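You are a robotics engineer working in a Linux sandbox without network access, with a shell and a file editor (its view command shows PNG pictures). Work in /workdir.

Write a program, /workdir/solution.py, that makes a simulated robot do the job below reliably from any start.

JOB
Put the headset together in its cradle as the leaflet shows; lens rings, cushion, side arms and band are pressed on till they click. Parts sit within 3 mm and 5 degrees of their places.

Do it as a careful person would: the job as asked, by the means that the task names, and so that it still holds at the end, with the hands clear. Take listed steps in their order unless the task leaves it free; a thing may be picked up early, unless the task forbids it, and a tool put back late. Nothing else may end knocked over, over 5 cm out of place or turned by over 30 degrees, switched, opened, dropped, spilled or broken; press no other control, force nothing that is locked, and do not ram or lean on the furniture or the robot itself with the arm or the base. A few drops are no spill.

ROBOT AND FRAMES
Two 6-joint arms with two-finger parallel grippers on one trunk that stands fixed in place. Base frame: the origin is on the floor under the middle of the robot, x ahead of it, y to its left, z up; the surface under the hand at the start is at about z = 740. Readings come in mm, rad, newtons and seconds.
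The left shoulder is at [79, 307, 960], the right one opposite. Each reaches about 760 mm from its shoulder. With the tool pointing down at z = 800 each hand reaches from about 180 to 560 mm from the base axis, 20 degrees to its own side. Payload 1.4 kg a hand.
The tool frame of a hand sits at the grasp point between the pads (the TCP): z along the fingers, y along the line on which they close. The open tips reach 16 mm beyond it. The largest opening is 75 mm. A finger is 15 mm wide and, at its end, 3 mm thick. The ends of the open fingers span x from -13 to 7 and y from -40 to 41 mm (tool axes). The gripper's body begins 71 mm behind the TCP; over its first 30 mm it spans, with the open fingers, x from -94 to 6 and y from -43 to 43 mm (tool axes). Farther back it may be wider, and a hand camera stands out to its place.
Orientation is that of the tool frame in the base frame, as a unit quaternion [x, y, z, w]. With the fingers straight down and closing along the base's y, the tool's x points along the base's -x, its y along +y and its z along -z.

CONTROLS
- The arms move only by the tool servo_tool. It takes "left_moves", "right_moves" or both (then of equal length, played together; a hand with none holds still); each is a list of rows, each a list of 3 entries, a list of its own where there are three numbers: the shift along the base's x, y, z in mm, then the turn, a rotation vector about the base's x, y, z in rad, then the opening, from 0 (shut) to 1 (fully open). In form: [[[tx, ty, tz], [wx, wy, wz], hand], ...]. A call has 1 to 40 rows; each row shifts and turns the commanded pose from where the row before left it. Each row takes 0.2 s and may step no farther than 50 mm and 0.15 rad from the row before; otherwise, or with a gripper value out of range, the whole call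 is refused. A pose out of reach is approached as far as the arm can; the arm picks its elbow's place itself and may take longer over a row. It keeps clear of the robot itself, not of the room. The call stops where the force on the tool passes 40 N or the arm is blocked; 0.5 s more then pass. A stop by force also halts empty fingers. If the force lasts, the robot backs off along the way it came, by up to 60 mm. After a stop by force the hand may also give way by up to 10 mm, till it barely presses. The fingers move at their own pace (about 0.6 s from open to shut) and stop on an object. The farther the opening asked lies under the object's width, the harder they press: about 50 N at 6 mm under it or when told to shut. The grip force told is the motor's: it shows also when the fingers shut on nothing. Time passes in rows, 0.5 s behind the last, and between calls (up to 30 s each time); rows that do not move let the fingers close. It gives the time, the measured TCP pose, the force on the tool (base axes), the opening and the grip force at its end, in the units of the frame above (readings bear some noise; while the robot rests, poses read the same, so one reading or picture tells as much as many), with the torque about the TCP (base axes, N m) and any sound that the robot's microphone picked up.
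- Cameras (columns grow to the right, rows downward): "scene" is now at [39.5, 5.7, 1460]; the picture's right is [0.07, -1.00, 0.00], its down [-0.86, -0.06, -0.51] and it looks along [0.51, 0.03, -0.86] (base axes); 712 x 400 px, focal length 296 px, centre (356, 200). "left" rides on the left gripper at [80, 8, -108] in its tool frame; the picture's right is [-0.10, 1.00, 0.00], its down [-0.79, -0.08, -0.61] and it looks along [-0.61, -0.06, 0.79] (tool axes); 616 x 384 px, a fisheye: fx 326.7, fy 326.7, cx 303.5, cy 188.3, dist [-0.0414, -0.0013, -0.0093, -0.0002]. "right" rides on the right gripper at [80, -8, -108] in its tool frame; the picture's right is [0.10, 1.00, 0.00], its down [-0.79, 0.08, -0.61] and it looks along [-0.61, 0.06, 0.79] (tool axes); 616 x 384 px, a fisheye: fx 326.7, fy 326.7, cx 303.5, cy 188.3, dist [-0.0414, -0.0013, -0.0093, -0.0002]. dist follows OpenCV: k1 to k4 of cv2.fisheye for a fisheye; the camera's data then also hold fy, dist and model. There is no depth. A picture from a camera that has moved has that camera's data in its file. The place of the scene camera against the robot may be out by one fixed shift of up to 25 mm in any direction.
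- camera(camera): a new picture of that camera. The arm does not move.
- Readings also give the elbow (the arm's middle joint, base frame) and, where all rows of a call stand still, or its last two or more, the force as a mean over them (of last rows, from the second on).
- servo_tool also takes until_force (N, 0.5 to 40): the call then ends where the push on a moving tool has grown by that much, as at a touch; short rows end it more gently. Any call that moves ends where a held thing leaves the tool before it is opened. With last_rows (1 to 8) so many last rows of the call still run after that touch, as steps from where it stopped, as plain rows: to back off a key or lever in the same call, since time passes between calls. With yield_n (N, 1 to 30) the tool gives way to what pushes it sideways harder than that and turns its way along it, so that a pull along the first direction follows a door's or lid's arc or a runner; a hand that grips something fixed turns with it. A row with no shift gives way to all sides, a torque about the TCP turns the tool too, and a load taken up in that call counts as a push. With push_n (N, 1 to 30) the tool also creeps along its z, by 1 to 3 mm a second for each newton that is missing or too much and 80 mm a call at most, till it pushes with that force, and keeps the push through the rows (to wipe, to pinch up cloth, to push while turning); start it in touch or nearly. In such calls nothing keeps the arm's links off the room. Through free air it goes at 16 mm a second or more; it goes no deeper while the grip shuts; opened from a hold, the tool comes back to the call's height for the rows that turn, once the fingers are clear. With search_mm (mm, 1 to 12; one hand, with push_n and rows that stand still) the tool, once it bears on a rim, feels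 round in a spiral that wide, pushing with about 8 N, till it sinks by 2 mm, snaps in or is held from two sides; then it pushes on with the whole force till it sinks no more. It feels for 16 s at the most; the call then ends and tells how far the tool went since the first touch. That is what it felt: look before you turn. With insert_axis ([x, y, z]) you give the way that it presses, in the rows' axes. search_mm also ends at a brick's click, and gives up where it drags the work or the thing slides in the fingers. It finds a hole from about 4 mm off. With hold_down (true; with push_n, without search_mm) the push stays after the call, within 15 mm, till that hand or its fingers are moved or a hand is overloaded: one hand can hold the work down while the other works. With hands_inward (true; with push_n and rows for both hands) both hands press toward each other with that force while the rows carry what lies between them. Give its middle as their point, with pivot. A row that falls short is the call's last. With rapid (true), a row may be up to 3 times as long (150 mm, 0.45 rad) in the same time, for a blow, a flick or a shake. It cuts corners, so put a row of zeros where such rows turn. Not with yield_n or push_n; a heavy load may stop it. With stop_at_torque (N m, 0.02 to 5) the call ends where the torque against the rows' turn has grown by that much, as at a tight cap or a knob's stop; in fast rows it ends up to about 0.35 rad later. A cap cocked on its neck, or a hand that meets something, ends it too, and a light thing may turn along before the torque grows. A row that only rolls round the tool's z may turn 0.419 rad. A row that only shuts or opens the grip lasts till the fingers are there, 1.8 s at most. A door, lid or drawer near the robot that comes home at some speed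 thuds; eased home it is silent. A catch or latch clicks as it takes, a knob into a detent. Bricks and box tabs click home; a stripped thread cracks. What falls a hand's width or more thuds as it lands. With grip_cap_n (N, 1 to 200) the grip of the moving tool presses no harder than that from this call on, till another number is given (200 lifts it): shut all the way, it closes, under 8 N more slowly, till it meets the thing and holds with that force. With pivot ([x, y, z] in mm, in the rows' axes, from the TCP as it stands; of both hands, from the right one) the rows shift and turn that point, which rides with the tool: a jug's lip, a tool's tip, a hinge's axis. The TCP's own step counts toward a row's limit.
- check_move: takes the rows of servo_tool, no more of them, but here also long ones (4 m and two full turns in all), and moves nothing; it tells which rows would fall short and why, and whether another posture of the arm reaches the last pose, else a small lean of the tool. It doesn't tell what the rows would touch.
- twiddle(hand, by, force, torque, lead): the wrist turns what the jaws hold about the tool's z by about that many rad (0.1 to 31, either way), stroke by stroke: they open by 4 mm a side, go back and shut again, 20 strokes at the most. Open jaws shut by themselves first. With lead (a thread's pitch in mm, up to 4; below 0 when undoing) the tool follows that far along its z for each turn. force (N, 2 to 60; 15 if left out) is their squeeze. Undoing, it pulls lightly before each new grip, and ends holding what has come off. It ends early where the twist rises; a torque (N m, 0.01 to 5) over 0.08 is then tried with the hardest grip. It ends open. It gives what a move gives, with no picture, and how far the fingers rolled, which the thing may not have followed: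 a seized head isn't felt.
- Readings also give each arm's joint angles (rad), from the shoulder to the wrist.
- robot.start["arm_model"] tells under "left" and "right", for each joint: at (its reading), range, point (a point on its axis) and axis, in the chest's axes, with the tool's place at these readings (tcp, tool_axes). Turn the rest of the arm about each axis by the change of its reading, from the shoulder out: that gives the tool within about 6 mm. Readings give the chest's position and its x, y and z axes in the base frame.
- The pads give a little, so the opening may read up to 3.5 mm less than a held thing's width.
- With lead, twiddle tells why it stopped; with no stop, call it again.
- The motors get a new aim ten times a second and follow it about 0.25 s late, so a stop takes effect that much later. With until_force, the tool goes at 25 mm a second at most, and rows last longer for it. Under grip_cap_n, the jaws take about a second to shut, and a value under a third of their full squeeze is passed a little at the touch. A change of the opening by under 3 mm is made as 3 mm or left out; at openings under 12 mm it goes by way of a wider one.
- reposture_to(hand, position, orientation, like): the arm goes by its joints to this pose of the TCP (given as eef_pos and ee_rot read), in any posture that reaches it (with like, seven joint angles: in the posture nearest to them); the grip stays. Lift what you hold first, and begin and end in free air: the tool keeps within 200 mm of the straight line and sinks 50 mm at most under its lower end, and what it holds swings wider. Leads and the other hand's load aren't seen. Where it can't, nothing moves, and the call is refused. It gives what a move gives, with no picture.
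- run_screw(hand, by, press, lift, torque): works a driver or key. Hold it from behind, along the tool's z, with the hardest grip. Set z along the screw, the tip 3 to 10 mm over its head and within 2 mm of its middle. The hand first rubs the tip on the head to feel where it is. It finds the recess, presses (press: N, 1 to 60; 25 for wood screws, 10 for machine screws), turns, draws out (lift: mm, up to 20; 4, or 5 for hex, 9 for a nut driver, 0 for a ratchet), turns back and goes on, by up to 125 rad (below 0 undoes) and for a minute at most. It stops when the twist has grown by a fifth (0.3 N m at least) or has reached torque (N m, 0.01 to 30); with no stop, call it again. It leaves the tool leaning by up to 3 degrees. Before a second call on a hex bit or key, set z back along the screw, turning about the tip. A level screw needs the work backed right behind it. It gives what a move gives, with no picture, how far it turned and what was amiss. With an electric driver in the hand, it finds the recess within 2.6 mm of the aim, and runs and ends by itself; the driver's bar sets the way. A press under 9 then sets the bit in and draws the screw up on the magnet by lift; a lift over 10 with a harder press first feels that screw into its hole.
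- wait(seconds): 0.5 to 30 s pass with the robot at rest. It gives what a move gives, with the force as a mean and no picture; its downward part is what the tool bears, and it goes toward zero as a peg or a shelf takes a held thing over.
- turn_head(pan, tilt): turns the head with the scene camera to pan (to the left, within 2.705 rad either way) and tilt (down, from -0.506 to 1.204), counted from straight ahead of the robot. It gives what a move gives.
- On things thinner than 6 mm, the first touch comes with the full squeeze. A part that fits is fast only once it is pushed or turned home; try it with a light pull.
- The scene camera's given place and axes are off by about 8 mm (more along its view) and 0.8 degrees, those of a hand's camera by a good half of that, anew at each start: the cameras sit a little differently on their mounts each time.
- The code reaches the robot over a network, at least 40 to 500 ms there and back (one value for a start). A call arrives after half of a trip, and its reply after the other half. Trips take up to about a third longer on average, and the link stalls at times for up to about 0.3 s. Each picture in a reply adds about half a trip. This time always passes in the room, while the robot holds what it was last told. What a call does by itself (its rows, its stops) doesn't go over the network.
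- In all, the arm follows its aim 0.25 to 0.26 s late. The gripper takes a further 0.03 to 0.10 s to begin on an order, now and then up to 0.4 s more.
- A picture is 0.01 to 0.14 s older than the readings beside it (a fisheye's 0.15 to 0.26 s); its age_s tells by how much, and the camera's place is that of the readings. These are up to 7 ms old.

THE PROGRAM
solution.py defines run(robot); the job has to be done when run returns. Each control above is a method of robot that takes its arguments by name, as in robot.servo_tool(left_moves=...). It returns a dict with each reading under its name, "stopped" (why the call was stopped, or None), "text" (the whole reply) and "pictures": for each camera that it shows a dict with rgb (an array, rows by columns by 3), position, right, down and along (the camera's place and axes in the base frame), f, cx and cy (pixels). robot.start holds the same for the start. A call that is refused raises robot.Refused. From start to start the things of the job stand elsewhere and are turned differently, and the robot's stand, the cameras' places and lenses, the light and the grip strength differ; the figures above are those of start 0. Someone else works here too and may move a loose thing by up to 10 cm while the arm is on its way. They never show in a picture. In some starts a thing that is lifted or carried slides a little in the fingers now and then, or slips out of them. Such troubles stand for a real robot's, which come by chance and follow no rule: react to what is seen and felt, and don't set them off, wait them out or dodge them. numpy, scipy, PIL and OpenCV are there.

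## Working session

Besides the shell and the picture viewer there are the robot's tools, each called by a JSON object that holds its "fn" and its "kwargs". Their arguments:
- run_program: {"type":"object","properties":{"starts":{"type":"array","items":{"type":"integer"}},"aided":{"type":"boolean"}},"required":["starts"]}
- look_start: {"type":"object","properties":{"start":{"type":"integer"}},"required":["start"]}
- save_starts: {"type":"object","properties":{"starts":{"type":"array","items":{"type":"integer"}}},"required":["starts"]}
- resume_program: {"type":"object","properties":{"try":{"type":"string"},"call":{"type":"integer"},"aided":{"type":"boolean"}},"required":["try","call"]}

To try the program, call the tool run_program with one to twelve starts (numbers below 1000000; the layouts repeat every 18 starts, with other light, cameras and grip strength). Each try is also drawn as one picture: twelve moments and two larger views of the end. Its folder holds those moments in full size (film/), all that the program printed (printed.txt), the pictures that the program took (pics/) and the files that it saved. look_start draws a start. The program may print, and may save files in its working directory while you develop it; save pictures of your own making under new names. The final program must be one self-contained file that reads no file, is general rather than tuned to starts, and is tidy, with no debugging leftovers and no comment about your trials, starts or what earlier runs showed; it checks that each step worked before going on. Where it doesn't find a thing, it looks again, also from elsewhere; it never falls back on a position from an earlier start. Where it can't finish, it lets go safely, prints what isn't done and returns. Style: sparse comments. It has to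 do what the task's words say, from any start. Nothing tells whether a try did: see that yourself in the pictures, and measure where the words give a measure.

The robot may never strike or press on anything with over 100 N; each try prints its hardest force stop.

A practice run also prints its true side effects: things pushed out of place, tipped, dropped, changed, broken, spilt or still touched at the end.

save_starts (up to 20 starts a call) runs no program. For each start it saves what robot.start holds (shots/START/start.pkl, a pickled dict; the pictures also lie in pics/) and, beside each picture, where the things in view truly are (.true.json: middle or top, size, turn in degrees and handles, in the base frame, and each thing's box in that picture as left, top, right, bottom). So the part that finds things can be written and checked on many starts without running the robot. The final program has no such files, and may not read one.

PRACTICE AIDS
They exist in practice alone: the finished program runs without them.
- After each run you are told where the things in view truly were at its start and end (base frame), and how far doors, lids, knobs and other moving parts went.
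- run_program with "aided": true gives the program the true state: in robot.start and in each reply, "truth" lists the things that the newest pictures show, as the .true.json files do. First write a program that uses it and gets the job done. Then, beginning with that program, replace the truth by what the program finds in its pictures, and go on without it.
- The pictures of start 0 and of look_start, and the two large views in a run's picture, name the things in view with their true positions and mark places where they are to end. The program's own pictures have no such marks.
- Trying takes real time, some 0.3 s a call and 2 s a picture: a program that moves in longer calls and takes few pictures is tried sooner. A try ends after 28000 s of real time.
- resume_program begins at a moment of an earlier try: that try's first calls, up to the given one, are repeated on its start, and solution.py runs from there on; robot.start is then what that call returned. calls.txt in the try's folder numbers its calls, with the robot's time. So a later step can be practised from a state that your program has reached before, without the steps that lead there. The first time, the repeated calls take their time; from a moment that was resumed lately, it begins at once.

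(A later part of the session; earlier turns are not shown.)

```bash
cd /workdir && cat src/e_plan.py src/d_arm.py
```

```text
from d_arm import *
#CUT

# ---------------------------------------------------------------- grasps and views

DOWN = turn('y', np.pi)


def low_grasp(x, y, heading, tilt, z=2.5):
    """Fingers on either side of a low wall, leaning along it, their tips just above its foot."""
    z += 3.5 * np.cos(tilt) + max(5.1 * np.sin(tilt), -7.1 * np.sin(tilt))
    return shift(x, y, z) @ turn('z', heading) @ turn('y', -tilt) @ DOWN @ shift(-1.5, 0, -12)


def ring_grasps():
    return [(low_grasp(0, 0, 0, t * DEG), 46.8, (t / 30) ** 2) for t in range(-25, 46, 5)]


def rim_grasps(width, low, high, aside):
    """Grasps beside the nose, which is nearest to the middle, and, at a cost, on the other walls."""
    wall = grow(RIM, -3.55)
    sites = [(*(wall[i] + wall[i + 1]) / 2, np.arctan2(*(wall[i + 1] - wall[i])[::-1]), 0, 45) for i in (28, 30)]
    sites += [(x, 41.45, 0, aside + abs(x) / 20, 60) for x in (-25, 0, 25)]
    sites += [(38 * s, -41.45, 0, 2 * aside, 45) for s in (-1, 1)]
    sites += [(70.3 * s, 34.3 * t, -s * t * np.pi / 4, 2 * aside + 2, 40) for s in (-1, 1) for t in (-1, 1)]
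    return [(low_grasp(x, y, heading + flip, t * DEG, min(low + (t - 24) ** 2 / 50, high)), width, cost + (t / 30) ** 2)
            for x, y, heading, cost, steepest in sites for flip in (0, np.pi) for t in range(10, steepest + 1, 5)]


def grasps_round(site, depth, width, cost):
    return [(site @ turn('y', -t * DEG) @ DOWN @ shift(1, 0, -depth), width, cost + (t / 70) ** 2)
            for t in np.arange(-135, 136, 7.5)]


class Handling:
    """How a part is taken and put on: its grasps, how wide the fingers open, and how deep it engages."""

    def __init__(self, grasps, skews, gape, engage, hover, guides):
        self.grasps, self.widths, self.costs = (np.array(x) for x in zip(*grasps))
        self.skews = np.radians(skews)
        self.gape, self.engage, self.hover, self.guides = gape, engage, hover, np.array(guides, float)


PINS = [(-PIN, 0, 0), (PIN, 0, 0)]
HANDLING = {
    RING: Handling(ring_grasps(), [0], 14, 8.5, 30, [(0, 0, 0)]),
    SPACER: Handling(rim_grasps(7.1, 2.5, 2.5, 0.3), [0, -8, 8], 16, 20.7, 38, PINS),
    CUSHION: Handling(rim_grasps(9.3, 5, 12, 4), [0, -8, 8], 14, 8, 26, PINS),
    SIDE_ARM: Handling(grasps_round(shift(0, 0, 82) @ turn('z', np.pi / 2), 5, 8.8, 0) +
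                       grasps_round(shift(0, 0, 82), 5, 24.1, 0.5) + grasps_round(shift(0, 0, 82), 12.5, 24.1, 2),
                       [0], 14, 23.9, 68, [(0, -9, 0), (0, 9, 0)]),
    BAND: Handling(grasps_round(shift(0, 0, 97), 5, 42.6, 0) +
                   [g for flip in (1, -1) for g in grasps_round(shift(0, 0, 89) @ turn('x', flip * np.pi / 2), 3, 39, 5)],
                   [0, -7, 7, -14, 14], 18, 28, 44, [(-94.4, 0, 0), (94.4, 0, 0)])}


def withdrawn(kind, T):
    """The tool's pose just clear of a part that it grasps at T."""
    if kind in (SIDE_ARM, BAND):
        return T @ shift(0, 0, -55)
    return shift(0, 0, 22 + kind.mesh.V[:, 2].max()) @ T


def rate_tools(arm, kind, tools, widths, obstacles, gape, rise):
    """The cost of each tool pose on a part, with the way in and the lift; infinite where it can't be done."""
    back = withdrawn(kind, tools)
    Q = arm.solve(np.stack([tools, 0.7 * tools + 0.3 * back, back, shift(0, 0, rise) @ tools]))
    cost = np.where(room(Q).min(0) > 0.05, strain(Q).max(0), np.inf)
    for width in np.unique(widths):
        ok = np.isfinite(cost) & (widths == width)
        if ok.any():
            centres, radii = arm.spheres(Q[:, ok].reshape(-1, 6), width + gape)
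            tips = (radii == 0) & (np.arange(len(radii)) % 10 < 5)
            tight, wide = (obstacles.distance(centres[:, k], radii[k], (radii[k] == 0).sum()).reshape(4, -1).min(0)
                           for k in (tips, ~tips))
            cost[ok] += np.where((tight > 1) & (wide > 6), 2 / np.maximum(tight, 1) + 12 / np.maximum(wide, 1), np.inf)
    return cost


def rate(arm, kind, T, index, obstacles, gape, rise, skews=(0,)):
    """The cost of each of these grasps on a part at pose T, the tool's pose for it, and by how much that is askew."""
    handling = HANDLING[kind]
    tools = T @ kind.alike[:, None] @ handling.grasps[index]
    tools = np.concatenate([tools @ turn('x', skew) for skew in skews])
    skews = np.repeat(skews, kind.turns)
    cost = rate_tools(arm, kind, tools, handling.widths[index], obstacles, gape, rise) + 15 * np.abs(skews[:, None])
    best = cost.argmin(0), np.arange(len(index))
    return cost[best], tools[best], skews[best[0]]


def viewpoints(arm, points, obstacles, blockers, distances, merit):
    """Postures from which the hand camera sees these points, best first; merit rates the direction of the view."""
    az, el, distance, roll, pitch = (x.ravel() for x in np.meshgrid(
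        np.arange(-180, 180, 15) * DEG, np.arange(20, 71, 10) * DEG, distances, np.arange(-90, 91, 22.5) * DEG, [0.3, 0.1]))
    ahead = np.c_[np.cos(el) * np.cos(az), np.cos(el) * np.sin(az), -np.sin(el)]
    eyes = shift(points.mean(0) - distance[:, None] * ahead) @ turn('z', az) @ turn('y', np.pi / 2 + el) @ \
        turn('z', roll + np.pi / 2) @ turn('x', -pitch)
    Q = arm.solve(eyes @ inv(arm.eye.local))
    framed = arm.window[arm.lens.pixel(arm.lens.project(apply(arm.eye.pose @ inv(eyes), points)))].mean(1)
    cost = 0.4 * strain(Q) + distance / 100 + 0.1 * np.abs(Q - arm.q).sum(1) - merit(ahead) - 5 * framed - 2 * pitch
    i = np.flatnonzero((room(Q) > 0.1) & (framed > 0.5))
    i = i[np.argsort(cost[i])[:2500]]
    clear = obstacles.clearance(arm, Q[i], OPEN)
    i, clear = i[clear > 22], clear[clear > 22]
    t = np.linspace(0.12, 0.95, 14)[:, None, None, None]
    sight = points + t * (eyes[i, None, :3, 3] - points)
    free = blockers.distance(np.moveaxis(sight, 0, 2).reshape(-1, len(t), 3)).reshape(len(i), len(points)) > 2
    chosen = []
    for k in i[np.argsort(cost[i] + 15 / clear - 4 * free.mean(1))]:
        if (norm(eyes[chosen, :3, 3] - eyes[k, :3, 3]) > 55).all():
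            chosen.append(k)
    return Q[chosen]
from c_vision import *
#CUT

# ---------------------------------------------------------------- arms

OPEN = 75.0
PARK = np.array([1.3, -0.2, 1.75, 1.45, 0, 0])
MOUNT = {'left': pose([80, 7.9, -107.6], Rotation.from_rotvec([-0.496, -0.548, 1.603])),
         'right': pose([80, -7.9, -107.6], Rotation.from_rotvec([-0.534, -0.485, 1.417]))}

# The true tool is off its reading by joint offsets and a shift, by a part that varies with posture, and by play.
OFFSET_DOUBT = np.diag(np.r_[np.array([2.5, 1, 1.2, 2, 2.2, 2]) * DEG, 15, 15, 3] ** 2)
BEND_DOUBT, PLAY_DOUBT = spread(2.5, 0.5), spread(0.9, 0.2)

# The joints' stiffness (N mm per rad), and how far friction leaves them behind their command (rad).
STIFFNESS = np.array([80, 80, 80, 10, 10, 10]) * 1e3
DRAG = np.array([3, 11, 8, 7, 6, 6]) / 1e3


def nearness(a, b):
    return np.exp(-0.5 * (((a[:, None] - b) / [0.9, 0.5, 0.6, 0.8, 0.8, 1.2]) ** 2).sum(-1))


def finger_points(width):
    z = np.array([15.5, 11, 6, 0, -7, -15, -25, -37, -49, -60])
    back, inner, outer = (np.interp(z, FINGER[:, 0], FINGER[:, k]) for k in (1, 2, 3))
    front = np.full(len(z), 6.6)
    rows = [(front, inner), (front, outer), (back, inner), (back, inner + 2.8), ((front + back) / 2, (inner + outer) / 2 + 1.4)]
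    one = np.vstack([np.c_[x, y + width / 2, z] for x, y in rows])
    return np.vstack([one, one * [1, -1, 1]])


# Spheres (x, y, z, radius) round the gripper's body, its camera and the wrist.
HAND = np.array([(x, y, -82, 17) for x in (-80, -56, -32, -8) for y in (-32, -11, 11, 32)] +
                [(-44, 0, -125, 45), (-44, 0, -165, 42), (15, 0, -120, 20), (50, 0, -120, 20), (88, 0, -119, 27)])


def ramp(a, b):
    rows = int(max(norm(gap(links(a)[-1], links(b)[-1])[:3]) / 25, np.abs(b - a).sum() / 0.12)) + 2
    return np.linspace(a, b, rows + 1)[1:]


class Arm:
    def __init__(self, robot, name):
        self.robot, self.name, self.sign = robot, name, 1 if name == 'left' else -1
        axis = robot.start['arm_model'][name]['point'][0]
        self.shoulder = shift(np.add(robot.start['chest position'], [axis[0], axis[1], 0]))
        self.park = PARK * [self.sign, 1, 1, 1, 1, 1]
        self.tool = Body(None, np.eye(4))
        self.eye = Body(None, MOUNT[name], self.tool)
        self.offsets, self.sightings, self.held = np.zeros(9), [], None
        self.opening, self.width, self.sounds = OPEN, -9., []
        self.held_width, self.held_doubt = 0., None
        self.read(robot.start)
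        self.command, self.sag = self.q, np.zeros(6)
        self.lens = Picture(robot.start['pictures'][name], self.eye)
        rays = self.lens.rays(np.stack(np.meshgrid(*map(np.arange, self.lens.size)), -1))
        depth = cast(self.eye.pose[:3, 3], rays.reshape(-1, 3), [self.tool])[0].reshape(rays.shape[:2])
        clear = np.isinf(depth) & (rays @ self.eye.pose[:3, 2] > 0.62)
        self.window = cv2.erode(clear.astype(np.uint8), np.ones((31, 31)), borderValue=0)

    def read(self, reply):
        self.reply = reply
        angles = np.delete(reply[self.name + '_joint angles'], 2) - [0, 0, 0, 0, np.pi / 2, 0]
        self.q = angles * [-self.sign, 1, 1, 1, self.sign, self.sign]
        self.tool.pose = nudge(self.forward(self.q), self.bend(self.q))
        if abs(reply[self.name + '_width'] - self.width) > 0.2:
            self.width = reply[self.name + '_width']
            self.tool.mesh = Mesh(hand_solids(self.width, self.sign), 1.5)

    def forward(self, q):
        return shift(self.offsets[6:]) @ self.shoulder @ links(q + self.offsets[:6])[-1]

    def solve(self, T):
        return joints(inv(shift(self.offsets[6:]) @ self.shoulder) @ T) - self.offsets[:6]

    def aim(self, T):
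        return self.solve(nudge(T, -self.bend(self.solve(T))))

    def sensitivity(self, Q):
        J = jacobian(Q + self.offsets[:6])
        return np.concatenate([J, np.broadcast_to(np.eye(6, 3), (len(Q), 6, 3))], -1).reshape(-1, 9)

    def bend(self, q):
        if not self.sightings:
            return np.zeros(6)
        near = nearness(q[None], np.array([s[0] for s in self.sightings]))[0]
        return BEND_DOUBT @ (near @ self.weights) + near[-1] ** 4 * PLAY_DOUBT @ self.weights[-1]

    def kernel(self, Q):
        J = self.sensitivity(Q)
        return J @ OFFSET_DOUBT @ J.T + np.kron(nearness(Q, Q), BEND_DOUBT) + np.kron(np.eye(len(Q)), PLAY_DOUBT)

    def doubt(self):
        """Covariance of the tool's true pose where the arm now stands."""
        K = self.kernel(np.array([self.q] + [s[0] for s in self.sightings]))
        return K[:6, :6] - K[:6, 6:] @ self.gain @ K[6:, :6] if self.sightings else K

    def learn(self, weight, pull):
        """Takes in a sighting of the tool's true pose, as in Gaussian process regression."""
        self.sightings = self.sightings[-59:] + [(self.q, self.tool.pose, weight, pull)]
        Q, seen, weights, pulls = (np.array(x) for x in zip(*self.sightings))
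        W = block_diag(*weights)
        for _ in range(2):
            J = self.sensitivity(Q)
            spreader = inv(W @ self.kernel(Q) + np.eye(len(W)))
            alpha = spreader @ (W @ (gap(self.forward(Q), seen).ravel() + J @ self.offsets) + pulls.ravel())
            self.offsets = OFFSET_DOUBT @ J.T @ alpha
        self.gain, self.weights = spreader @ W, alpha.reshape(-1, 6)
        self.read(self.reply)

    def grip_doubt(self, scale, mm=2.5, degrees=3):
        """Covariance, in the tool's axes, of where a slip between the pads may leave the held part."""
        lever = np.eye(6)
        lever[:3, 3:] = np.cross(self.held.local[:3, 3], np.eye(3))
        return scale ** 2 * lever @ spread([mm, 1, mm], [2.3, degrees, 2]) @ lever.T

    def spheres(self, q, width):
        """Spheres round the fingers, then round the rest of the hand and the arm, for many postures."""
        frames = [shift(self.offsets[6:]) @ self.shoulder @ F for F in links(q + self.offsets[:6])]
        fingers = finger_points(width)
        shoulder, elbow, wrist = (frames[k][..., None, :3, 3] for k in (1, 2, 3))
        t = np.linspace(0, 1, 6)[:, None]
        centres = [apply(frames[-1], np.vstack([fingers, HAND[:, :3]])), elbow + t * (wrist - elbow),
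                   shoulder + t[2:5] * (elbow - shoulder)]
        return np.concatenate(centres, -2), np.r_[np.zeros(len(fingers)), HAND[:, 3], np.full(9, 45)]

    def send(self, commands, **options):
        """Commands these joint angles, one set to a row; tells whether the arm could follow them."""
        for i in range(0, len(commands), 40):
            T = links(np.vstack([self.command, commands[i:i + 40]]))[-1]
            rows = [[e[:3].tolist(), e[3:].tolist(), self.opening / OPEN] for e in gap(T[:-1], T[1:])]
            self.read(self.robot.servo_tool(**{self.name + '_moves': rows}, **options))
            self.sounds += re.findall('snap|pop', str(self.reply.get('heard')))
            if 'heard' in self.reply['text']: note('  heard', self.reply['heard'])
            short = self.reply['stopped'] or 'out of reach' in self.reply['text']
            if short: note('  !!', self.name, [l[:150] for l in self.reply['text'].split('\n') if 'out of reach' in l], self.reply['stopped'], self.width)
            self.command = self.q if short else commands[i:i + 40][-1]
            if self.held and self.width < 0.45 * self.held_width:
                raise Dropped(f'the {self.held.kind.name} slipped out of the fingers')
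            if short:
                return False
        return True

    def push(self, command, rocking=0., then=None):
        """Eases to a command, rocks the wrist about it, which frees a part that binds, and eases on to another."""
        t = np.arange(1, 13 * (rocking > 0))[:, None] * np.pi / 6
        rows = [ramp(self.command, command),
                command + rocking * (np.sin(2 * t) * [0, 0, 0, 1, 0, 0] + np.sin(t) * [0, 0, 0, 0, 0.8, 0])]
        return self.send(np.vstack(rows if then is None else rows + [ramp(command, then), then, then]))

    def play(self, path):
        """Runs the arm through these postures in free air, leading each joint by its friction."""
        path, start = np.array(path), self.q
        way, lead = np.diff(np.vstack([start, path]), axis=0), []
        for k in range(len(path)):
            moving = np.abs(way[max(k - 2, 0):k + 1].sum(0)) > 0.002
            lead.append(np.where(moving, DRAG * np.sign(way[max(k - 2, 0):k + 1].sum(0)), lead[-1] if lead else 0))
        fade = np.maximum(1 - np.arange(1, len(path) + 1) / min(len(path), 4), 0)[:, None]
        done = self.send(path + self.sag + lead + fade * (self.command - start - self.sag))
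        if done:
            self.sag = self.sag + 0.4 * (lead[-1] != 0) * np.clip(path[-1] - self.q, -0.05, 0.05)
        return done

    def line(self, T, step=8.):
        e = gap(self.tool.pose, T)
        n = int(max(norm(e[:3]) / step, norm(e[3:]) / 0.06)) + 1
        return self.play([self.aim(nudge(self.tool.pose, e * t)) for t in np.arange(1, n + 1) / n])

    def settle(self, T, points, tolerance, slack=1.5, tries=5):
        """Works against the joints' friction till these points of the tool are where pose T puts them."""
        for k in range(tries + 1):
            miss = apply(T, points) - apply(self.tool.pose, points)
            low = miss[:, 2].mean()
            note('     settle', miss.mean(0), self.sag * 1000)
            if norm(miss[:, :2]).max() < tolerance and np.abs(miss[:, 2]).max() < slack:
                return True
            if k == tries or not self.line(shift(0, 0, -low * (abs(low) < slack / 2)) @ T):
                return False

    def leaning(self, T, force, point):
        """The command at which the tool, held up at pose T, presses with this force on a point."""
        q = self.aim(T)
        wrench = np.r_[force, np.cross(point - T[:3, 3], force)]
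        return q + self.sag + wrench @ jacobian(q + self.offsets[:6]) / STIFFNESS

    def grip(self, opening, rows=1, **options):
        self.opening = float(np.clip(opening, 0, OPEN))
        return self.send(np.tile(self.command, (rows, 1)), **options)


def room(q):
    """How far postures are from the nearest joint limit, in rad."""
    return np.minimum(q - LOW - [0, 0, 0.3, 0, 0, 0], HIGH - q).min(-1)


def strain(q):
    """A cost for postures near the limits, a stretched arm above all."""
    return 0.15 / (np.maximum(room(q), 0) + 0.1) + 0.5 / np.maximum(q[..., 2] - KINK, 0.1) ** 2


def box_distance(points, T, size):
    d = np.abs(apply(inv(T), points)) - (size[0] - size[3], size[1] - size[3], size[2])
    side = norm(np.maximum(d[..., :2], 0)) + np.minimum(np.maximum(d[..., 0], d[..., 1]), 0) - size[3]
    return np.hypot(np.maximum(side, 0), np.maximum(d[..., 2], 0)) + np.minimum(np.maximum(side, d[..., 2]), 0)


BENCH = box(150, 430, 0, 905)


class Obstacles:
    """The table, the robot's bench, things, and the other arm in some postures. The fingers may touch one thing."""

    def __init__(self, things, other=None, postures=None, touch=None):
        self.boxes = [(b.pose @ T, size, b is touch) for b in things for T, size in b.kind.boxes] + [(*BENCH, False)]
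        self.balls = np.zeros((0, 4))
        if other:
            centres, radii = other.spheres(np.atleast_2d(other.q if postures is None else postures), other.width)
            keep = (radii > 0) | (np.arange(len(radii)) % 3 == 0)
            self.balls = np.vstack([np.c_[c[keep], np.maximum(radii[keep], 5)] for c in centres])

    def distance(self, points, radii=0., fingers=0, pad=0., floor=True):
        """The least distance of each set of spheres, of which the first few are fingers; exact up to 60 mm."""
        radii = np.broadcast_to(radii, points.shape[1])
        least = np.minimum((points[..., 2] - radii).min(1) - TABLE * floor, 60)
        low, high = (points - radii[:, None]).min(1), (points + radii[:, None]).max(1)

        def near(middle, extent):
            return np.flatnonzero(norm(np.maximum(np.maximum(low - middle, middle - high) - extent, 0)) < least)

        for T, size, touched in self.boxes:
            i, k = near(T[:3, 3], np.abs(T[:3, :3]) @ size[:3]), fingers * touched
            least[i] = np.minimum(least[i], (box_distance(points[i, k:], T, size) - radii[k:]).min(1, initial=60))
        for ball in self.balls:
            i = near(ball[:3], ball[3] + pad)
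            least[i] = np.minimum(least[i], (norm(points[i] - ball[:3]) - radii).min(1) - ball[3] - pad)
        return least

    def clearance(self, arm, q, width, load=None):
        centres, radii = arm.spheres(q, width)
        least = self.distance(centres, radii, (radii == 0).sum(), 50)
        own = norm(centres[:, :-9] - arm.shoulder[:3, 3]) - radii[:-9] - 70
        if load is not None:
            least = np.minimum(least, self.distance(apply(arm.forward(q), load), pad=15))
        return np.minimum(least, own.min(1))


def route(arm, goal, obstacles, margin):
    """Postures, one to a row, that lead to the goal clear of the obstacles, slowly where they are near."""
    load = arm.held and apply(arm.held.local, arm.held.mesh.P[::len(arm.held.mesh.P) // 120 + 1])
    width = max(arm.width, arm.opening)
    ends = obstacles.clearance(arm, np.array([arm.q, goal]), width, load)

    def within(p, q):
        return np.clip(p, np.minimum(q, LOW + 0.1), np.maximum(q, HIGH - 0.1))

    def lifted(q, a):
        return within(q + a * np.array([0, -1, 0.25, 0.75, 0, 0]), q)

    def dense(corners, step):
        Q = np.vstack([np.linspace(a, b, 40) for a, b in zip(corners, corners[1:])])
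        e = gap(*(lambda T: (T[:-1], T[1:]))(links(Q)[-1]))
        s = np.r_[0, np.cumsum(np.maximum(norm(e[:, :3]), 280 * norm(e[:, 3:])) + 1e-9)]
        t = np.linspace(0, s[-1], int(s[-1] / step) + 2)
        return np.stack([np.interp(t, s, x) for x in Q.T], -1), t

    def backed(q, mm):
        return within(joints(links(q)[-1] @ shift(0, 0, -mm)), q)

    rng = np.random.default_rng(0)
    lifts = (0, 0.08, 0.16, 0.3, 0.5)
    ways = [[arm.q, backed(arm.q, c), lifted(backed(arm.q, c), a), lifted(backed(goal, d), b), backed(goal, d), goal]
            for a in lifts for b in lifts for c in (0, 70) for d in (0, 70)]
    ways.sort(key=lambda way: np.abs(np.diff(way, axis=0)).sum())
    for k, way in enumerate(2 * ways):
        via = lifted((arm.q + goal) / 2, rng.uniform(0, 0.7)) + rng.normal(size=6) * (0.1 + k / 500)
        ways.append(way[:3] + [np.clip(via, LOW + 0.4, HIGH - 0.1)] + way[3:])
    for way in ways:
        Q, s = dense(way, 12)
        clear = obstacles.clearance(arm, Q, width, load)
        if (clear >= np.minimum(margin, np.minimum(ends[0] + 0.15 * s, ends[1] + 0.15 * (s[-1] - s)) - 1)).all():
            pace = np.minimum(np.clip(0.7 * clear, 7, 36), 10 + 0.5 * np.minimum(s, s[-1] - s))
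            time = np.r_[0, np.cumsum(np.diff(s) / np.minimum(pace[1:], pace[:-1]))]
            rows = np.linspace(0, time[-1], int(time[-1]) + 2)[1:]
            return np.stack([np.interp(rows, time, x) for x in Q.T], -1)
```

```bash
cd /workdir && sed -n 1,345p src/f_job.py
```

```text
from e_plan import *
#CUT

# ---------------------------------------------------------------- the table and what is on it

STANDING = np.eye(4)
LIES = {SIDE_ARM: [shift(0, 0, 4.4) @ turn('y', np.pi / 2) @ shift(0, 0, -60)],
        BAND: [STANDING, shift(0, 0, 19.5) @ turn('x', 80.5 * DEG) @ shift(0, 0, -54)]}
EVERYWHERE = [(x, y) for x in np.arange(220, 900, 64) for y in np.arange(-704, 750, 64)]
HEAD_VIEWS = [(0, 1), (0.4, 0.9), (-0.4, 0.9)]
PATCHES = [(560, -250), (540, 300), (380, -200), (380, 200), (500, -480), (500, 520)]


def around(body, radius):
    steps = np.arange(-4, 5) * 56.
    return [body.middle[:2] + (x, y) for x in steps for y in steps if np.hypot(x, y) <= radius]


def overlap(a, b):
    points = apply(a.pose, a.mesh.P[::5])
    return np.mean(np.min([box_distance(points, b.pose @ T, size) for T, size in b.kind.boxes], 0) < 1) > 0.25


def flat(T, kind):
    """The nearest pose in which a thing of this kind rests on the table."""
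    lie = max(LIES.get(kind, [STANDING]), key=lambda lie: (T @ inv(lie))[2, 2])
    A = T @ inv(lie)
    return shift(*A[:2, 3], TABLE) @ turn('z', np.arctan2(A[1, 0], A[0, 0])) @ lie


def resting(body, mm=6, degrees=3):
    """Covariance of the pose of a thing on the table; the band may stand with one end on its rest."""
    if body.kind is BAND:
        return spread([mm, mm, 3], [0.5, 2, degrees], body.pose) if body.pose[2, 2] > 0.9 else spread([mm, mm, 2], degrees)
    return spread([mm, mm, 0.2], [0.1, 0.1, degrees])


def find(picture, kind, spots, scene, doubt):
    """The pose at which a thing of this kind best explains the picture, or None."""
    best, origin = (1. if kind is RING else 1.25, None), picture.eye.pose[:3, 3]

    def possible(body):
        sight = apply(body.pose, body.mesh.P[::len(body.mesh.P) // 20]) - origin
        hidden = cast(origin, unit(sight), scene)[0] < norm(sight)
        return hidden.mean() < 0.7 and not any(b.kind and overlap(body, b) for b in scene)

    for lie in LIES.get(kind, [STANDING]):
        bodies = [(merit, Body(kind, T)) for merit, T in scan(picture, kind, lie, spots) if merit > 0.5]
        for merit, body in [x for x in bodies if possible(x[1])][:3]:
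            start = body.pose
            for shaken in (False, True):
                if shaken:
                    body.pose = start
                    jiggle([Outline(picture, body, scene + [body])], body, doubt, start)
                fit = Fit({body: doubt})
                for reaches in ((7, 5, 3), (2, 2)):
                    outline = Outline(picture, body, scene + [body])
                    fit.refine([outline], reaches)
                share, count = support([outline])
                note('   find', kind.name, round(merit, 2), round(share, 2), int(count), body.pose[:3, 3])
                if count > 10 and merit + share > best[0]:
                    best = merit + share, body.pose
    return best[1]


class Bench:
    """What the robot knows of the things on the table, and how it looks at them and moves among them."""

    def __init__(self, robot):
        self.robot = robot
        self.arms = [Arm(robot, 'left'), Arm(robot, 'right')]
        self.things, self.seats, self.cradle, self.visor = [], {}, None, None
        self.unseen = [FULL_CRADLE, LEAFLET, SPACER, CUSHION, BAND, FULL_BLOCK, REST, RING, RING]
        self.head_error = np.eye(4)

    def other(self, arm):
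        return self.arms[arm is self.arms[0]]

    def nearest(self, body):
        return min(self.arms, key=lambda arm: norm(body.middle - arm.shoulder[:3, 3]))

    def anchors(self):
        return [b for b in self.things if self.cradle in b.chain()]

    def scene(self, *without):
        return [b for b in self.things if not any(x in without for x in b.chain())] + [a.tool for a in self.arms]

    def obstacles(self, arm):
        return Obstacles([b for b in self.things if b is not arm.held], self.other(arm))

    def go(self, arm, goal, margin=28):
        path = route(arm, goal, self.obstacles(arm), margin)
        if path is not None and not arm.play(path):
            raise Trouble(f'the {arm.name} arm was stopped on its way')
        return path is not None

    def travel(self, arm, goal):
        if not (self.go(arm, goal) or self.go(arm, goal, 14)):
            raise Trouble(f'no free way for the {arm.name} arm')

    def park(self, arm):
        if np.abs(arm.q - arm.park).max() > 0.15:
            self.travel(arm, arm.park)

    def picture(self, arm):
        return Picture(self.robot.camera(camera=arm.name)['pictures'][arm.name], arm.eye)

    def head_pictures(self):
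        for pan, tilt in HEAD_VIEWS:
            for arm in self.arms:
                self.park(arm)
            self.robot.turn_head(pan=pan, tilt=tilt)
            data = self.robot.camera(camera='scene')['pictures']['scene']
            given = pose(data['position'], Rotation.from_matrix(np.c_[data['right'], data['down'], data['along']]))
            yield Picture(data, Body(None, self.head_error, Body(None, given)))

    def hand_pictures(self):
        for x, y in PATCHES:
            arm = self.arms[y < 0]
            self.park(self.other(arm))
            if self.view(arm, level(oblong(110, 130), TABLE, (x, y)), (340, 400), lambda ahead: -8 * ahead[:, 2]):
                yield self.picture(arm)

    def discover(self, picture):
        """Adds the things not seen so far that show in this picture."""
        found = []
        for kind in list(self.unseen):
            T = find(picture, kind, EVERYWHERE, self.scene(), spread([4, 4, 8], [0.7, 0.7, 4]))
            if T is not None:
                self.unseen.remove(kind)
                body = Body({FULL_BLOCK: BLOCK, FULL_CRADLE: CRADLE}.get(kind, kind), T)
                found.append(body)
                self.things.append(body)
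                if kind is FULL_CRADLE:
                    self.cradle, self.visor = body, Body(VISOR, np.eye(4), body)
                    self.things.append(self.visor)
                if kind is FULL_BLOCK:
                    self.things += [Body(SIDE_ARM, slot, body) for slot in SLOTS]
        for body in found:
            body.pose = flat(body.pose, body.kind)
        return found

    def survey(self):
        for picture in self.head_pictures():
            doubt = {b: resting(b, 15, 5) for b in self.discover(picture)}
            fit = align([picture], self.things, self.scene(), {picture.eye: spread(14, 0.8), **doubt})
            self.head_error = picture.eye.local
            self.seen([picture], fit.outlines)
            note('survey', [k.name for k in self.unseen], *['%.2f' % fit.support([b])[0] for b in self.things])
            if not self.unseen:
                break
        if not self.cradle:
            raise Trouble('the cradle was not found')
        for arm in self.arms:
            self.calibrate(arm)
        for picture in self.hand_pictures() if self.unseen else ():
            self.discover(picture)
            if not self.unseen:
                break

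    def seen(self, pictures, outlines):
        pass

    def doubts(self, arms, targets, loaded=None):
        doubt = {arm.tool: arm.doubt() + (arm is loaded) * spread(3, 0.8) for arm in arms}
        for b in targets:
            if b is self.cradle:
                continue
            if b is self.visor:
                doubt[b] = spread([0.5, 0.5, 0.1], [0.05, 0.05, 0.3])
            elif b in self.seats:
                b.local, doubt[b] = self.seats[b], spread(0.25, 0.2)
            elif b.parent is None:
                doubt[b] = resting(b)
            elif b.parent and b.parent.kind:
                doubt[b] = spread(0.4, [0.8, 0.8, 1.5])
        for arm in arms:
            if arm.held:
                doubt[arm.held] = turned(arm.held_doubt + arm.grip_doubt(0.12), arm.tool.pose)
        return doubt

    def study(self, pictures, arms, sought=None, loaded=None):
        """Fits the hands and the things near them to the hands' pictures, and learns how the arms are off."""
        targets = [b for b in self.things if b.kind is not LEAFLET and
                   min(norm(b.middle - p.eye.pose[:3, 3]) for p in pictures) < 480]
        doubt = {**self.doubts(arms, targets, loaded), **(sought or {})}
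        hunts = [(arm.tool, 3 * doubt[arm.tool], [p], self.anchors()) for arm, p in zip(arms, pictures)]
        hunts += [(b, 2 * doubt[b], pictures, [b]) for b in sought or ()]
        holders = [arm for arm in arms if arm.held]
        for arm in holders:
            hunts += [(arm.held, turned(slid, arm.tool.pose), pictures, [arm.held])
                      for slid in (arm.grip_doubt(1), arm.grip_doubt(1, 6, 10))]
            hunts += [(arm.tool, 3 * doubt[arm.tool], [p], [arm.held]) for p in pictures if p.eye is not arm.eye]
        before = {b: b.local for b in doubt}
        fit = align(pictures, targets, self.scene(), doubt, hunts)
        self.seen(pictures, fit.outlines)
        note('  study', {b.kind.name[:6]: ' '.join('%.2f/%d' % fit.support([b], [p]) for p in pictures) for b in targets if fit.support([b])[1] > 9 and (b.parent or b is self.cradle)},
             *[gap(before[a.tool], a.tool.pose) / [1, 1, 1, DEG, DEG, DEG] for a in arms])
        for arm in holders:
            arm.held_doubt = turned(fit.doubt(arm.held), inv(arm.tool.pose))
        for arm, lesson in [(arm, fit.lesson(arm.tool)) for arm in arms if arm is not loaded]:
            arm.learn(*lesson)
        return fit

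    def view(self, arm, points, distances=(220, 270), merit=lambda ahead: 0., without=None):
        arm.opening = OPEN
        blockers = Obstacles([b for b in self.things if b is not without], self.other(arm))
        return any(self.go(arm, q) for q in viewpoints(arm, points, self.obstacles(arm), blockers, distances, merit)[:4])

    def calibrate(self, arm):
        """Finds how the camera sits on the hand, from the fingers, and how the arm is off, from the visor."""
        arm.opening = 40.
        self.travel(arm, arm.solve(shift(340, 330 * arm.sign, 960) @ turn('y', -0.15) @ DOWN))
        picture, doubt = self.picture(arm), spread([3, 3, 5], 0.2, arm.eye.pose)

        def fingers():
            outline = Outline(picture, arm.tool, [arm.tool])
            return [outline.only(outline.open & (outline.points[:, 2] > -55) & (outline.points[:, 0] > -55))]

        fit = Fit({arm.eye: doubt})
        jiggle(fingers(), arm.eye, doubt, arm.eye.pose)
        for reaches in ((6, 4), (3, 2, 2)):
            fit.refine(fingers(), reaches)
        self.seen([picture], fingers())
        note('mount', arm.name, gap(MOUNT[arm.name], arm.eye.local) / [1, 1, 1, DEG, DEG, DEG], *support(fingers()))
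        corners = apply(self.visor.pose, level(oblong(100, 50), 40))
        base = unit((self.visor.middle - arm.shoulder[:3, 3]) * [1, 1, 0])
        for swing, steep, distance in ((0, 0.9, 300), (0.6, 0.6, 240), (-0.6, 0.6, 240)):
            wish = apply(turn('z', swing), base * np.cos(steep)) - UP * np.sin(steep)
            if not self.view(arm, corners, [distance], lambda ahead: 15 * ahead @ wish):
                continue
            picture = self.picture(arm)
            if not arm.sightings:
                T = find(picture, FULL_CRADLE, around(self.visor, 85), [arm.tool], spread([8, 8, 12], [3, 3, 4]))
                if T is None:
                    continue
                arm.tool.pose = self.visor.pose @ inv(T) @ arm.tool.pose
            self.study([picture], [arm])
        note('offsets', arm.offsets[:6] / DEG, arm.offsets[6:])
        self.park(arm)

    def refind(self, picture, part, spots):
        """Looks for a part, or the block that it stands in, and moves it to where it shows."""
        if part.parent is self.visor:
            part.ride(None)
        body = part.parent or part
        kind = body.kind
        if body is not part:
            riders = [moved(s, b.local) for b in self.things if b.parent is body for s in b.kind.solids]
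            kind = Kind(kind.name, kind.solids + riders, [], kind.tone, 1)
        T = find(picture, kind, spots, self.scene(body), spread([3, 3, 4], [1.5, 1.5, 4]))
        if T is not None:
            note('  refound', kind.name, T[:3, 3] - body.pose[:3, 3])
            body.pose = flat(T, kind)
        return T is not None

    def inspect(self, part, arm, distances=(220, 270), radius=130):
        self.park(self.other(arm))
        if not self.view(arm, apply(part.pose, part.mesh.P[::len(part.mesh.P) // 12]), distances, without=part):
            return False
        picture = self.picture(arm)
        if part.parent is not self.visor and not self.refind(picture, part, around(part, radius)):
            return False
        return self.study([picture], [arm]).support([part])[0] > 0.55

    def locate(self, part, arm):
        """Finds a part exactly: near where it was, or else by looking over the whole table."""
        if self.inspect(part, arm) or self.inspect(part, arm, (300, 350), 230):
            return
        for picture in chain(self.head_pictures(), self.hand_pictures()):
            if self.refind(picture, part, EVERYWHERE):
                if self.inspect(part, self.nearest(part)):
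                    return
        raise Trouble(f'the {part.kind.name} was not found')


# ---------------------------------------------------------------- putting a part on

class Fitting:
    """Puts the held part on its seat while the other hand's camera watches."""

    def __init__(self, bench, plan):
        self.bench, self.arm, self.helper, self.part = bench, plan.arm, bench.other(plan.arm), plan.part
        self.handling, self.base, self.final = HANDLING[self.part.kind], plan.base, plan.final
        self.seat = min(plan.place @ self.part.kind.alike,
                        key=lambda T: norm(gap(self.base.pose @ T @ inv(self.part.local), plan.aim)[3:]))
        self.engage = 18 if self.base.kind is BLOCK else self.handling.engage
        self.clicks = plan.final and self.part.kind is not SPACER
        self.watchers, self.lookouts = [self.arm], []

    def goal(self, height=0.):
        return shift(0, 0, height) @ self.base.pose @ self.seat

    def above(self, height):
        return self.goal(height) @ inv(self.part.local)

    def miss(self):
        """How far the part's guides are beside their places, and how high the highest is."""
        off = apply(self.part.pose, self.handling.guides) - apply(self.goal(), self.handling.guides)
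        return norm(off[:, :2]).max(), off[:, 2].max()

    def show(self):
        return gap(self.goal(), self.part.pose) / [1, 1, 1, DEG, DEG, DEG]

    def look(self, loaded=False):
        """Tells whether the pictures fix the part's pose."""
        pictures = [self.bench.picture(arm) for arm in self.watchers]
        before = self.part.local
        fit = self.bench.study(pictures, self.watchers, loaded=self.arm if loaded else None)
        shares = [fit.support([self.part], [p]) for p in pictures]
        blur = fit.blur(self.part, self.handling.guides, self.base)
        note('   seen', self.show(), ' '.join('%.2f/%d' % s for s in shares), 'blur', blur, gap(before, self.part.local) / [1, 1, 1, DEG, DEG, DEG])
        sure = fit.support([self.part])[0] > 0.6 and all(share > 0.4 or count < 25 for share, count in shares)
        return sure and blur < (3 if self.part.kind is BAND else 1.6) + loaded

    def plan_lookouts(self):
        """Postures for the watching hand, those first whose pictures would tell most."""
        bench, arm, helper, part, handling = self.bench, self.arm, self.helper, self.part, self.handling
        postures = [arm.aim(T) for T in (self.above(handling.hover), self.above(0), withdrawn(part.kind, self.above(0)))]
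        marks = np.vstack([apply(self.goal(h), handling.guides) for h in (self.engage - 25, self.engage, handling.hover + 15)] +
                          [self.base.middle + 25 * UP])
        Q = viewpoints(helper, marks, Obstacles(bench.things, arm, postures),
                       Obstacles([b for b in bench.things if b is not part], arm, postures[:2]),
                       (200, 250, 300, 360), lambda ahead: 0.)[:36]
        anchors, scene, poses = [b for b in bench.things if self.base.chain()[-1] in b.chain()], bench.scene(), (arm.tool.pose, helper.tool.pose)
        doubt = {**bench.doubts(bench.arms, anchors), helper.tool: spread(3, 0.6), part: turned(arm.grip_doubt(1), arm.tool.pose)}
        helper.tool.mesh = Mesh(hand_solids(OPEN, helper.sign), 5)
        cost = 0.05 * np.arange(len(Q))
        for height in (handling.hover, self.engage + 4):
            arm.tool.pose, fit = self.above(height), Fit(doubt)
            own = fit.foresee([Outline(arm.lens, b, scene) for b in anchors + [part]])
            for k, q in enumerate(Q):
                helper.tool.pose = helper.forward(q)
                fit.evidence = own + fit.foresee([Outline(helper.lens, b, scene) for b in anchors + [part]])
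                cost[k] += 8 * np.log(fit.blur(part, handling.guides, self.base)) + 0.3 * strain(q)
        arm.tool.pose, helper.tool.pose = poses
        helper.width = -9.
        note('  lookouts', len(Q), np.argsort(cost)[:4], np.sort(cost)[:4]); self.costs = np.sort(cost)
        return list(Q[np.argsort(cost)])

    def watch(self):
        """Takes the watching hand to its next posture."""
        self.helper.opening = OPEN
        while self.lookouts:
            if self.bench.go(self.helper, self.lookouts.pop(0)):
```

```bash
cd /workdir && sed -n 345,690p src/f_job.py
```

```text
            if self.bench.go(self.helper, self.lookouts.pop(0)):
                self.watchers = [self.arm, self.helper]
                note('  watching', apply(inv(self.goal()), self.helper.eye.pose[:3, 3]))
                break

    def sight(self):
        """Finds how the part sits in the fingers, and levels it if it has turned in them."""
        part = self.part
        for attempt in range(5):
            if not self.look():
                self.watch()
                continue
            obstacles = Obstacles([b for b in self.bench.things if b is not part])
            if norm(gap(self.goal(), part.pose)[3:]) < 8 * DEG:
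                return
            if np.isinf(rate_tools(self.arm, part.kind, self.above(0)[None, None], np.r_[self.arm.width], obstacles, 8, 20)):
                raise Trouble(f'the {part.kind.name} has turned too far in the fingers')
            self.arm.line(self.above(self.handling.hover), 5)
        raise Trouble(f'the {part.kind.name} could not be made out in the hand')

    def leaning(self, height, force, aside=0.):
        T = nudge(self.goal(height), np.r_[np.broadcast_to(aside, 2), 0, 0, 0, 0])
        note('   lean', height, force, self.show(), self.arm.reply[self.arm.name + '_contact_force'])
        return self.arm.leaning(T @ inv(self.part.local), -force * UP, T[:3, 3])

    def land(self):
        arm, engage = self.arm, self.engage
        guides = apply(self.part.local, self.handling.guides)
        arm.line(self.above(engage + 7), 5)
        arm.settle(self.above(engage + 7), guides, 2, 3, 2)
        self.sight()
        arm.settle(self.above(engage + 4.5), guides, 1, 2.5, 4)
        note('   before', self.show())
        sag = arm.sag
        arm.line(self.above(engage - 6), 2)
        arm.sag = sag
        arm.push(arm.command, 0.015)

    def lower(self):
        """Works the part down as far as it goes without force; False if it isn't in its guides."""
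        force, last = 2, np.inf
        for _ in range(6):
            sure = self.look(loaded=True)
            beside, height = self.miss()
            if not sure or beside > 3.5 or height > self.engage - 1.2:
                return False
            if height < 3:
                return True
            force += 4 * (height > last - 2)
            if force > 12:
                return False
            last, aside = height, -3 * gap(self.goal(), self.part.pose)[:2] * (height > self.engage - 5)
            for _ in range(4):
                self.arm.push(self.leaning(max(height - 7, 0), force, aside), 0.02)
                before, height, aside = height, self.miss()[1], 0.
                if height < 3 or height > before - 3:
                    break
        return False

    def press(self):
        for force in (21, 27, 33) if self.clicks else (3,):
            self.arm.push(self.leaning(0, force), 0.03, self.leaning(0, 0.5))
            if self.arm.sounds:
                break

    def release(self):
        arm, part = self.arm, self.part
        arm.held = None
        arm.grip(arm.width + 8)
        note('  opened', self.show())
        part.parent, part.local = self.base, self.seat
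        arm.line(withdrawn(part.kind, arm.tool.pose), 6)

    def seated(self):
        bench, part = self.bench, self.part
        for attempt in range(2):
            part.local = self.seat
            fit = bench.study([bench.picture(arm) for arm in self.watchers], self.watchers, {part: spread(2, 2)})
            share, count = fit.support([part])
            beside, height = self.miss()
            note('  after', self.show(), share, int(count))
            if share > 0.55 and count > 15 and beside < 2.5 and height < 3.5 - 1.5 * self.final and part.pose[2, 2] > np.cos(3 * DEG):
                return True
            self.watch()
        return False

    def run(self):
        arm, part, bench = self.arm, self.part, self.bench
        bench.travel(arm, arm.aim(self.above(self.handling.hover)))
        self.lookouts = self.plan_lookouts()
        self.watch()
        self.sight()
        arm.sounds = []
        for _ in range(8):
            self.land()
            if self.lower() or arm.sounds:
                break
            note('  -- again')
            arm.line(shift(0, 0, self.engage + 7 - self.miss()[1]) @ arm.tool.pose, 4)
        else:
            raise Trouble(f'the {part.kind.name} would not go on')
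        self.press()
        self.release()
        clicked = arm.sounds[-1:] == ['snap']
        if not clicked and not self.seated():
            part.ride(None)
            raise Trouble(f'the {part.kind.name} does not sit in its place')
        if self.clicks and not clicked:
            raise Trouble(f'the {part.kind.name} did not click')
        if self.final or clicked:
            part.local = bench.seats[part] = self.seat
        else:
            bench.tried[arm, part] = 0.


# ---------------------------------------------------------------- the job

SOCKETS = [shift(x, 0, 30.4) for x in (-SOCKET, SOCKET)]
STEPS = [(RING, [shift(x, LENS[1], 54.7) for x in (-LENS[0], LENS[0])]),
         (SPACER, [shift(0, 0, 54.3)]),
         (CUSHION, [shift(0, 0, 67)]),
         (SIDE_ARM, SOCKETS),
         (BAND, [shift(0, 0, 30.4 + TONGUE)])]

# A way to take a part and carry it to a place on a base (None: the table), where the tool ends at aim.
Plan = namedtuple('Plan', 'cost arm part grasp tool skew aim base place final', defaults=[None] * 9)


class Job(Bench):
    def __init__(self, robot):
        super().__init__(robot)
        self.tried = defaultdict(float)

    def takings(self, arm, part):
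        handling = HANDLING[part.kind]
        cost, tools, skews = rate(arm, part.kind, part.pose, np.arange(len(handling.grasps)),
                                  Obstacles(self.things, touch=part), handling.gape, 28, handling.skews)
        return cost + self.tried[arm, part], tools, skews

    def puttings(self, arm, part, T, index=None):
        handling, placed = HANDLING[part.kind], Body(part.kind, T)
        return rate(arm, part.kind, T, np.arange(len(handling.grasps)) if index is None else index,
                    Obstacles([b for b in self.things if b is not part] + [placed], touch=placed), 8, handling.hover)[:2]

    def vacant(self, part, T):
        return all(norm(b.pose[:3, 3] - T[:3, 3]) > 12 for b in self.things if b.kind is part.kind and b is not part)

    def clearings(self, part):
        """Where the part may be left on the table, clear of everything, as (base, place)."""
        T = flat(part.pose, part.kind)
        x, y, yaw = (v.ravel() for v in np.meshgrid(np.arange(330, 600, 45), np.arange(-450, 460, 45), np.arange(12) * np.pi / 6))
        places = shift(x, y, TABLE) @ turn('z', yaw) @ shift(*-T[:2, 3], -TABLE) @ T
        points = apply(places, part.mesh.P[::len(part.mesh.P) // 60])
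        clear = Obstacles([b for b in self.things if b is not part]).distance(points, floor=False)
        return [(None, T) for T in places[(clear > 30) & (points[..., 0].min(1) > 285)]]

    def holes(self, part):
        holes = [(self.visor, T) for T in SOCKETS] + [(b, T) for b in self.things if b.kind is BLOCK for T in SLOTS]
        return [(b, T) for b, T in holes if part.kind is SIDE_ARM and self.vacant(part, b.pose @ T)]

    def plan(self, part, seat):
        """The best way to bring a part to its seat or, if that is easier, to a place from which it can be put on."""
        handling, plans = HANDLING[part.kind], [Plan(np.inf)]
        if not self.vacant(part, self.visor.pose @ seat):
            return plans[0]
        takings = {arm: self.takings(arm, part) for arm in self.arms}
        seatings = {arm: self.puttings(arm, part, self.visor.pose @ seat) for arm in self.arms}

        def consider(puttings, extra, *target):
            for arm, (taking, tools, skews) in takings.items():
                cost = taking + handling.costs + puttings[arm][0] + extra
                k = cost.argmin()
                plans.append(Plan(cost[k], arm, part, k, tools[k], skews[k], puttings[arm][1][k], *target))

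        consider(seatings, 0, self.visor, seat, True)
        places = self.holes(part) + (self.clearings(part) if part.kind is not SIDE_ARM or not part.parent else [])
        if places and min(plan.cost for plan in plans) > 8:
            poses = np.array([base.pose @ T if base else T for base, T in places])
            way = norm(poses[:, :3, 3] - part.pose[:3, 3]) / 250 + 1
            there, on = np.full((2, len(places)), np.inf)
            for arm in self.arms:
                index = np.flatnonzero(np.isfinite(takings[arm][0]) | np.isfinite(seatings[arm][0]))
                q = arm.solve(poses[:, None] @ part.kind.alike[:, None, None] @ handling.grasps[index])
                ease = np.where(room(q) > 0.15, strain(q), np.inf).min(0) + handling.costs[index]
                there = np.minimum(there, (ease + takings[arm][0][index]).min(1, initial=np.inf))
                on = np.minimum(on, (ease + seatings[arm][0][index]).min(1, initial=np.inf))
            for i in np.argsort(there + np.minimum(on, 30) + way - 50 * np.array([bool(base) for base, _ in places]))[:30]:
                puttings = {arm: self.puttings(arm, part, poses[i]) for arm in self.arms}
                onward = min((puttings[arm][0] + handling.costs + seatings[arm][0]).min() for arm in self.arms)
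                consider(puttings, onward + way[i], *places[i], False)
        return min(plans, key=lambda plan: plan.cost)

    def choose(self, parts, seats):
        """The next move for one of these like parts, with an eye on the one that is left; gives it with the seat."""
        options = []
        for part, seat in product(parts, seats):
            plan, was = self.plan(part, seat), (part.parent, part.local)
            part.parent, part.local = self.visor, seat
            rest = [self.plan(p, s).cost for p, s in product(parts, seats) if p is not part and s is not seat]
            part.parent, part.local = was
            options.append((plan.cost + min(sum(rest), 100), plan, seat))
        return min(options, key=lambda option: option[0])[1:]

    def take(self, plan):
        arm, part, handling = plan.arm, plan.part, HANDLING[plan.part.kind]
        width, grip, tip = handling.widths[plan.grasp], inv(part.pose) @ plan.tool, np.array([[0, 0, 12.]])
        self.park(self.other(arm))
        arm.opening = min(width + handling.gape + 25 * abs(plan.skew), OPEN)
        self.travel(arm, arm.aim(withdrawn(part.kind, plan.tool)))
        arm.grip(arm.opening)
        body = part.chain()[-1]
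        fit = self.study([self.picture(arm)], [arm], {} if body is self.cradle else {body: resting(body)})
        note('  close', *fit.support([part, body]))
        if fit.support([part, body])[0] < 0.55:
            raise Trouble(f'the {part.kind.name} is no longer where it was')
        tool = part.pose @ grip
        back = withdrawn(part.kind, tool)
        arm.settle(back, tip, 2, 4, 2)
        sag = arm.sag
        arm.line(nudge(tool, 0.12 * gap(tool, back)))
        if norm(gap(tool, arm.tool.pose)[:3]) < 0.12 * norm(gap(tool, back)[:3]) + 7:
            arm.settle(tool, tip, 1.5, 1.5, 4)
        note('  at grasp', gap(tool, arm.tool.pose) / [1, 1, 1, DEG, DEG, DEG], arm.reply[arm.name + '_contact_force'])
        opening = arm.opening
        if norm(gap(tool, arm.tool.pose)[:3]) < 5:
            arm.grip(0)
        note('  width', arm.width, width, gap(tool, arm.tool.pose) / [1, 1, 1, DEG, DEG, DEG])
        if abs(arm.width + 0.7 - width) > 3.5:
            arm.sag = sag
            arm.grip(opening)
            arm.line(back)
            raise Trouble(f'the fingers missed the {part.kind.name}')
        part.ride(arm.tool)
        part.local = turn('x', plan.skew) @ part.local
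        part.local = shift(0, -apply(part.local, grip[:3, 3])[1], 0) @ part.local
        arm.held, arm.held_width = part, arm.width
        arm.held_doubt = arm.grip_doubt(1)
        arm.line(shift(0, 0, 32) @ arm.tool.pose, 5)

    def put_down(self, arm, place):
        part = arm.held
        place = flat(place, part.kind)
        self.travel(arm, arm.aim(shift(0, 0, 28) @ place @ inv(part.local)))
        self.study([self.picture(arm)], [arm])
        tool = place @ inv(part.local)
        arm.line(shift(0, 0, 10) @ tool, 4)
        arm.settle(shift(0, 0, 10) @ tool, np.zeros((1, 3)), 3, 2, 2)
        sag = arm.sag
        arm.line(shift(0, 0, -6) @ tool, 2)
        arm.sag = sag
        note('  down', gap(place, part.pose) / [1, 1, 1, DEG, DEG, DEG], arm.reply[arm.name + '_contact_force'])
        arm.push(arm.q + sag)
        self.let_go(arm)
        arm.line(withdrawn(part.kind, arm.tool.pose), 6)
        self.tried[arm, part] = 0.

    def let_go(self, arm):
        part, arm.held = arm.held, None
        part.ride(None)
        part.pose = flat(part.pose, part.kind)
        arm.grip(arm.held_width + HANDLING[part.kind].gape)

    def set_aside(self, arm):
        """Leaves the held part wherever that is easiest as it now sits in the fingers."""
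        part, places = arm.held, self.holes(arm.held) + self.clearings(arm.held)
        arm.line(shift(0, 0, 30) @ arm.tool.pose, 4)
        tools = np.array([base.pose @ T if base else T for base, T in places]) @ part.kind.alike[:, None] @ inv(part.local)
        cost = rate_tools(arm, part.kind, tools, np.full(len(places), arm.width),
                          Obstacles([b for b in self.things if b is not part]), 8, 28)
        cost += norm(tools[..., :3, 3] - arm.tool.pose[:3, 3]) / 100 + [0 if base else 8 for base, _ in places]
        if np.isinf(cost).all():
            raise Trouble(f'no place to leave the {part.kind.name}')
        k, i = np.unravel_index(cost.argmin(), cost.shape)
        self.park(self.other(arm))
        self.bring(Plan(0, arm, part, aim=tools[k, i], base=places[i][0], place=places[i][1], final=False))

    def bring(self, plan):
        if plan.base:
            Fitting(self, plan).run()
        else:
            self.put_down(plan.arm, plan.aim @ plan.part.local)

    def fit_next(self, kind, seats):
        parts = [b for b in self.things if b.kind is kind and b not in self.seats]
        if not parts:
            raise Trouble(f'no {kind.name} was found')
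        plan, seat = self.choose(parts, seats)
        part = plan.part or parts[0]
        self.locate(part, plan.arm or self.nearest(part))
        plan = self.plan(part, seat)
        if not plan.arm:
            raise Trouble(f'no way to take the {kind.name}')
        note(kind.name, plan.arm.name, plan.cost, plan.grasp, plan.skew, 'direct' if plan.final else plan.place[:3, 3])
        self.tried[plan.arm, part] += 1.5 * (norm(gap(HANDLING[kind].grasps[plan.grasp], HANDLING[kind].grasps) * SCALE) < 25)
        self.take(plan)
        self.x = plan
        self.checkpoint('held')
        self.bring(plan)

    def checkpoint(self, tag):
        pass

    def free(self, seats):
        return [s for s in seats if all(norm(s[:3, 3] - taken[:3, 3]) > 5 for taken in self.seats.values())]

    def empty_hands(self):
        for arm in self.arms:
            try:
                if arm.held and arm.width > 0.45 * arm.held_width:
                    self.set_aside(arm)
            except Trouble as trouble:
                note('TROUBLE', trouble)
                print(trouble)
            if arm.held:
                self.let_go(arm)
                arm.line(shift(0, 0, 40) @ arm.tool.pose)

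    def work(self):
        for kind, seats in STEPS:
            for _ in range(3 * len(seats) + 4):
                if self.free(seats):
                    self.checkpoint('next')
                    try:
                        self.fit_next(kind, self.free(seats))
                    except Trouble as trouble:
                        note('TROUBLE', trouble)
                        print(trouble)
                        self.empty_hands()
            if self.free(seats):
                break
        for arm in self.arms:
            self.park(arm)
        left = [kind.name for kind, seats in STEPS for _ in self.free(seats)]
        print('Not put on: ' + ', '.join(left) if left else 'The headset is together.')


def run(robot):
    job = Job(robot)
    job.survey()
    job.work()
```

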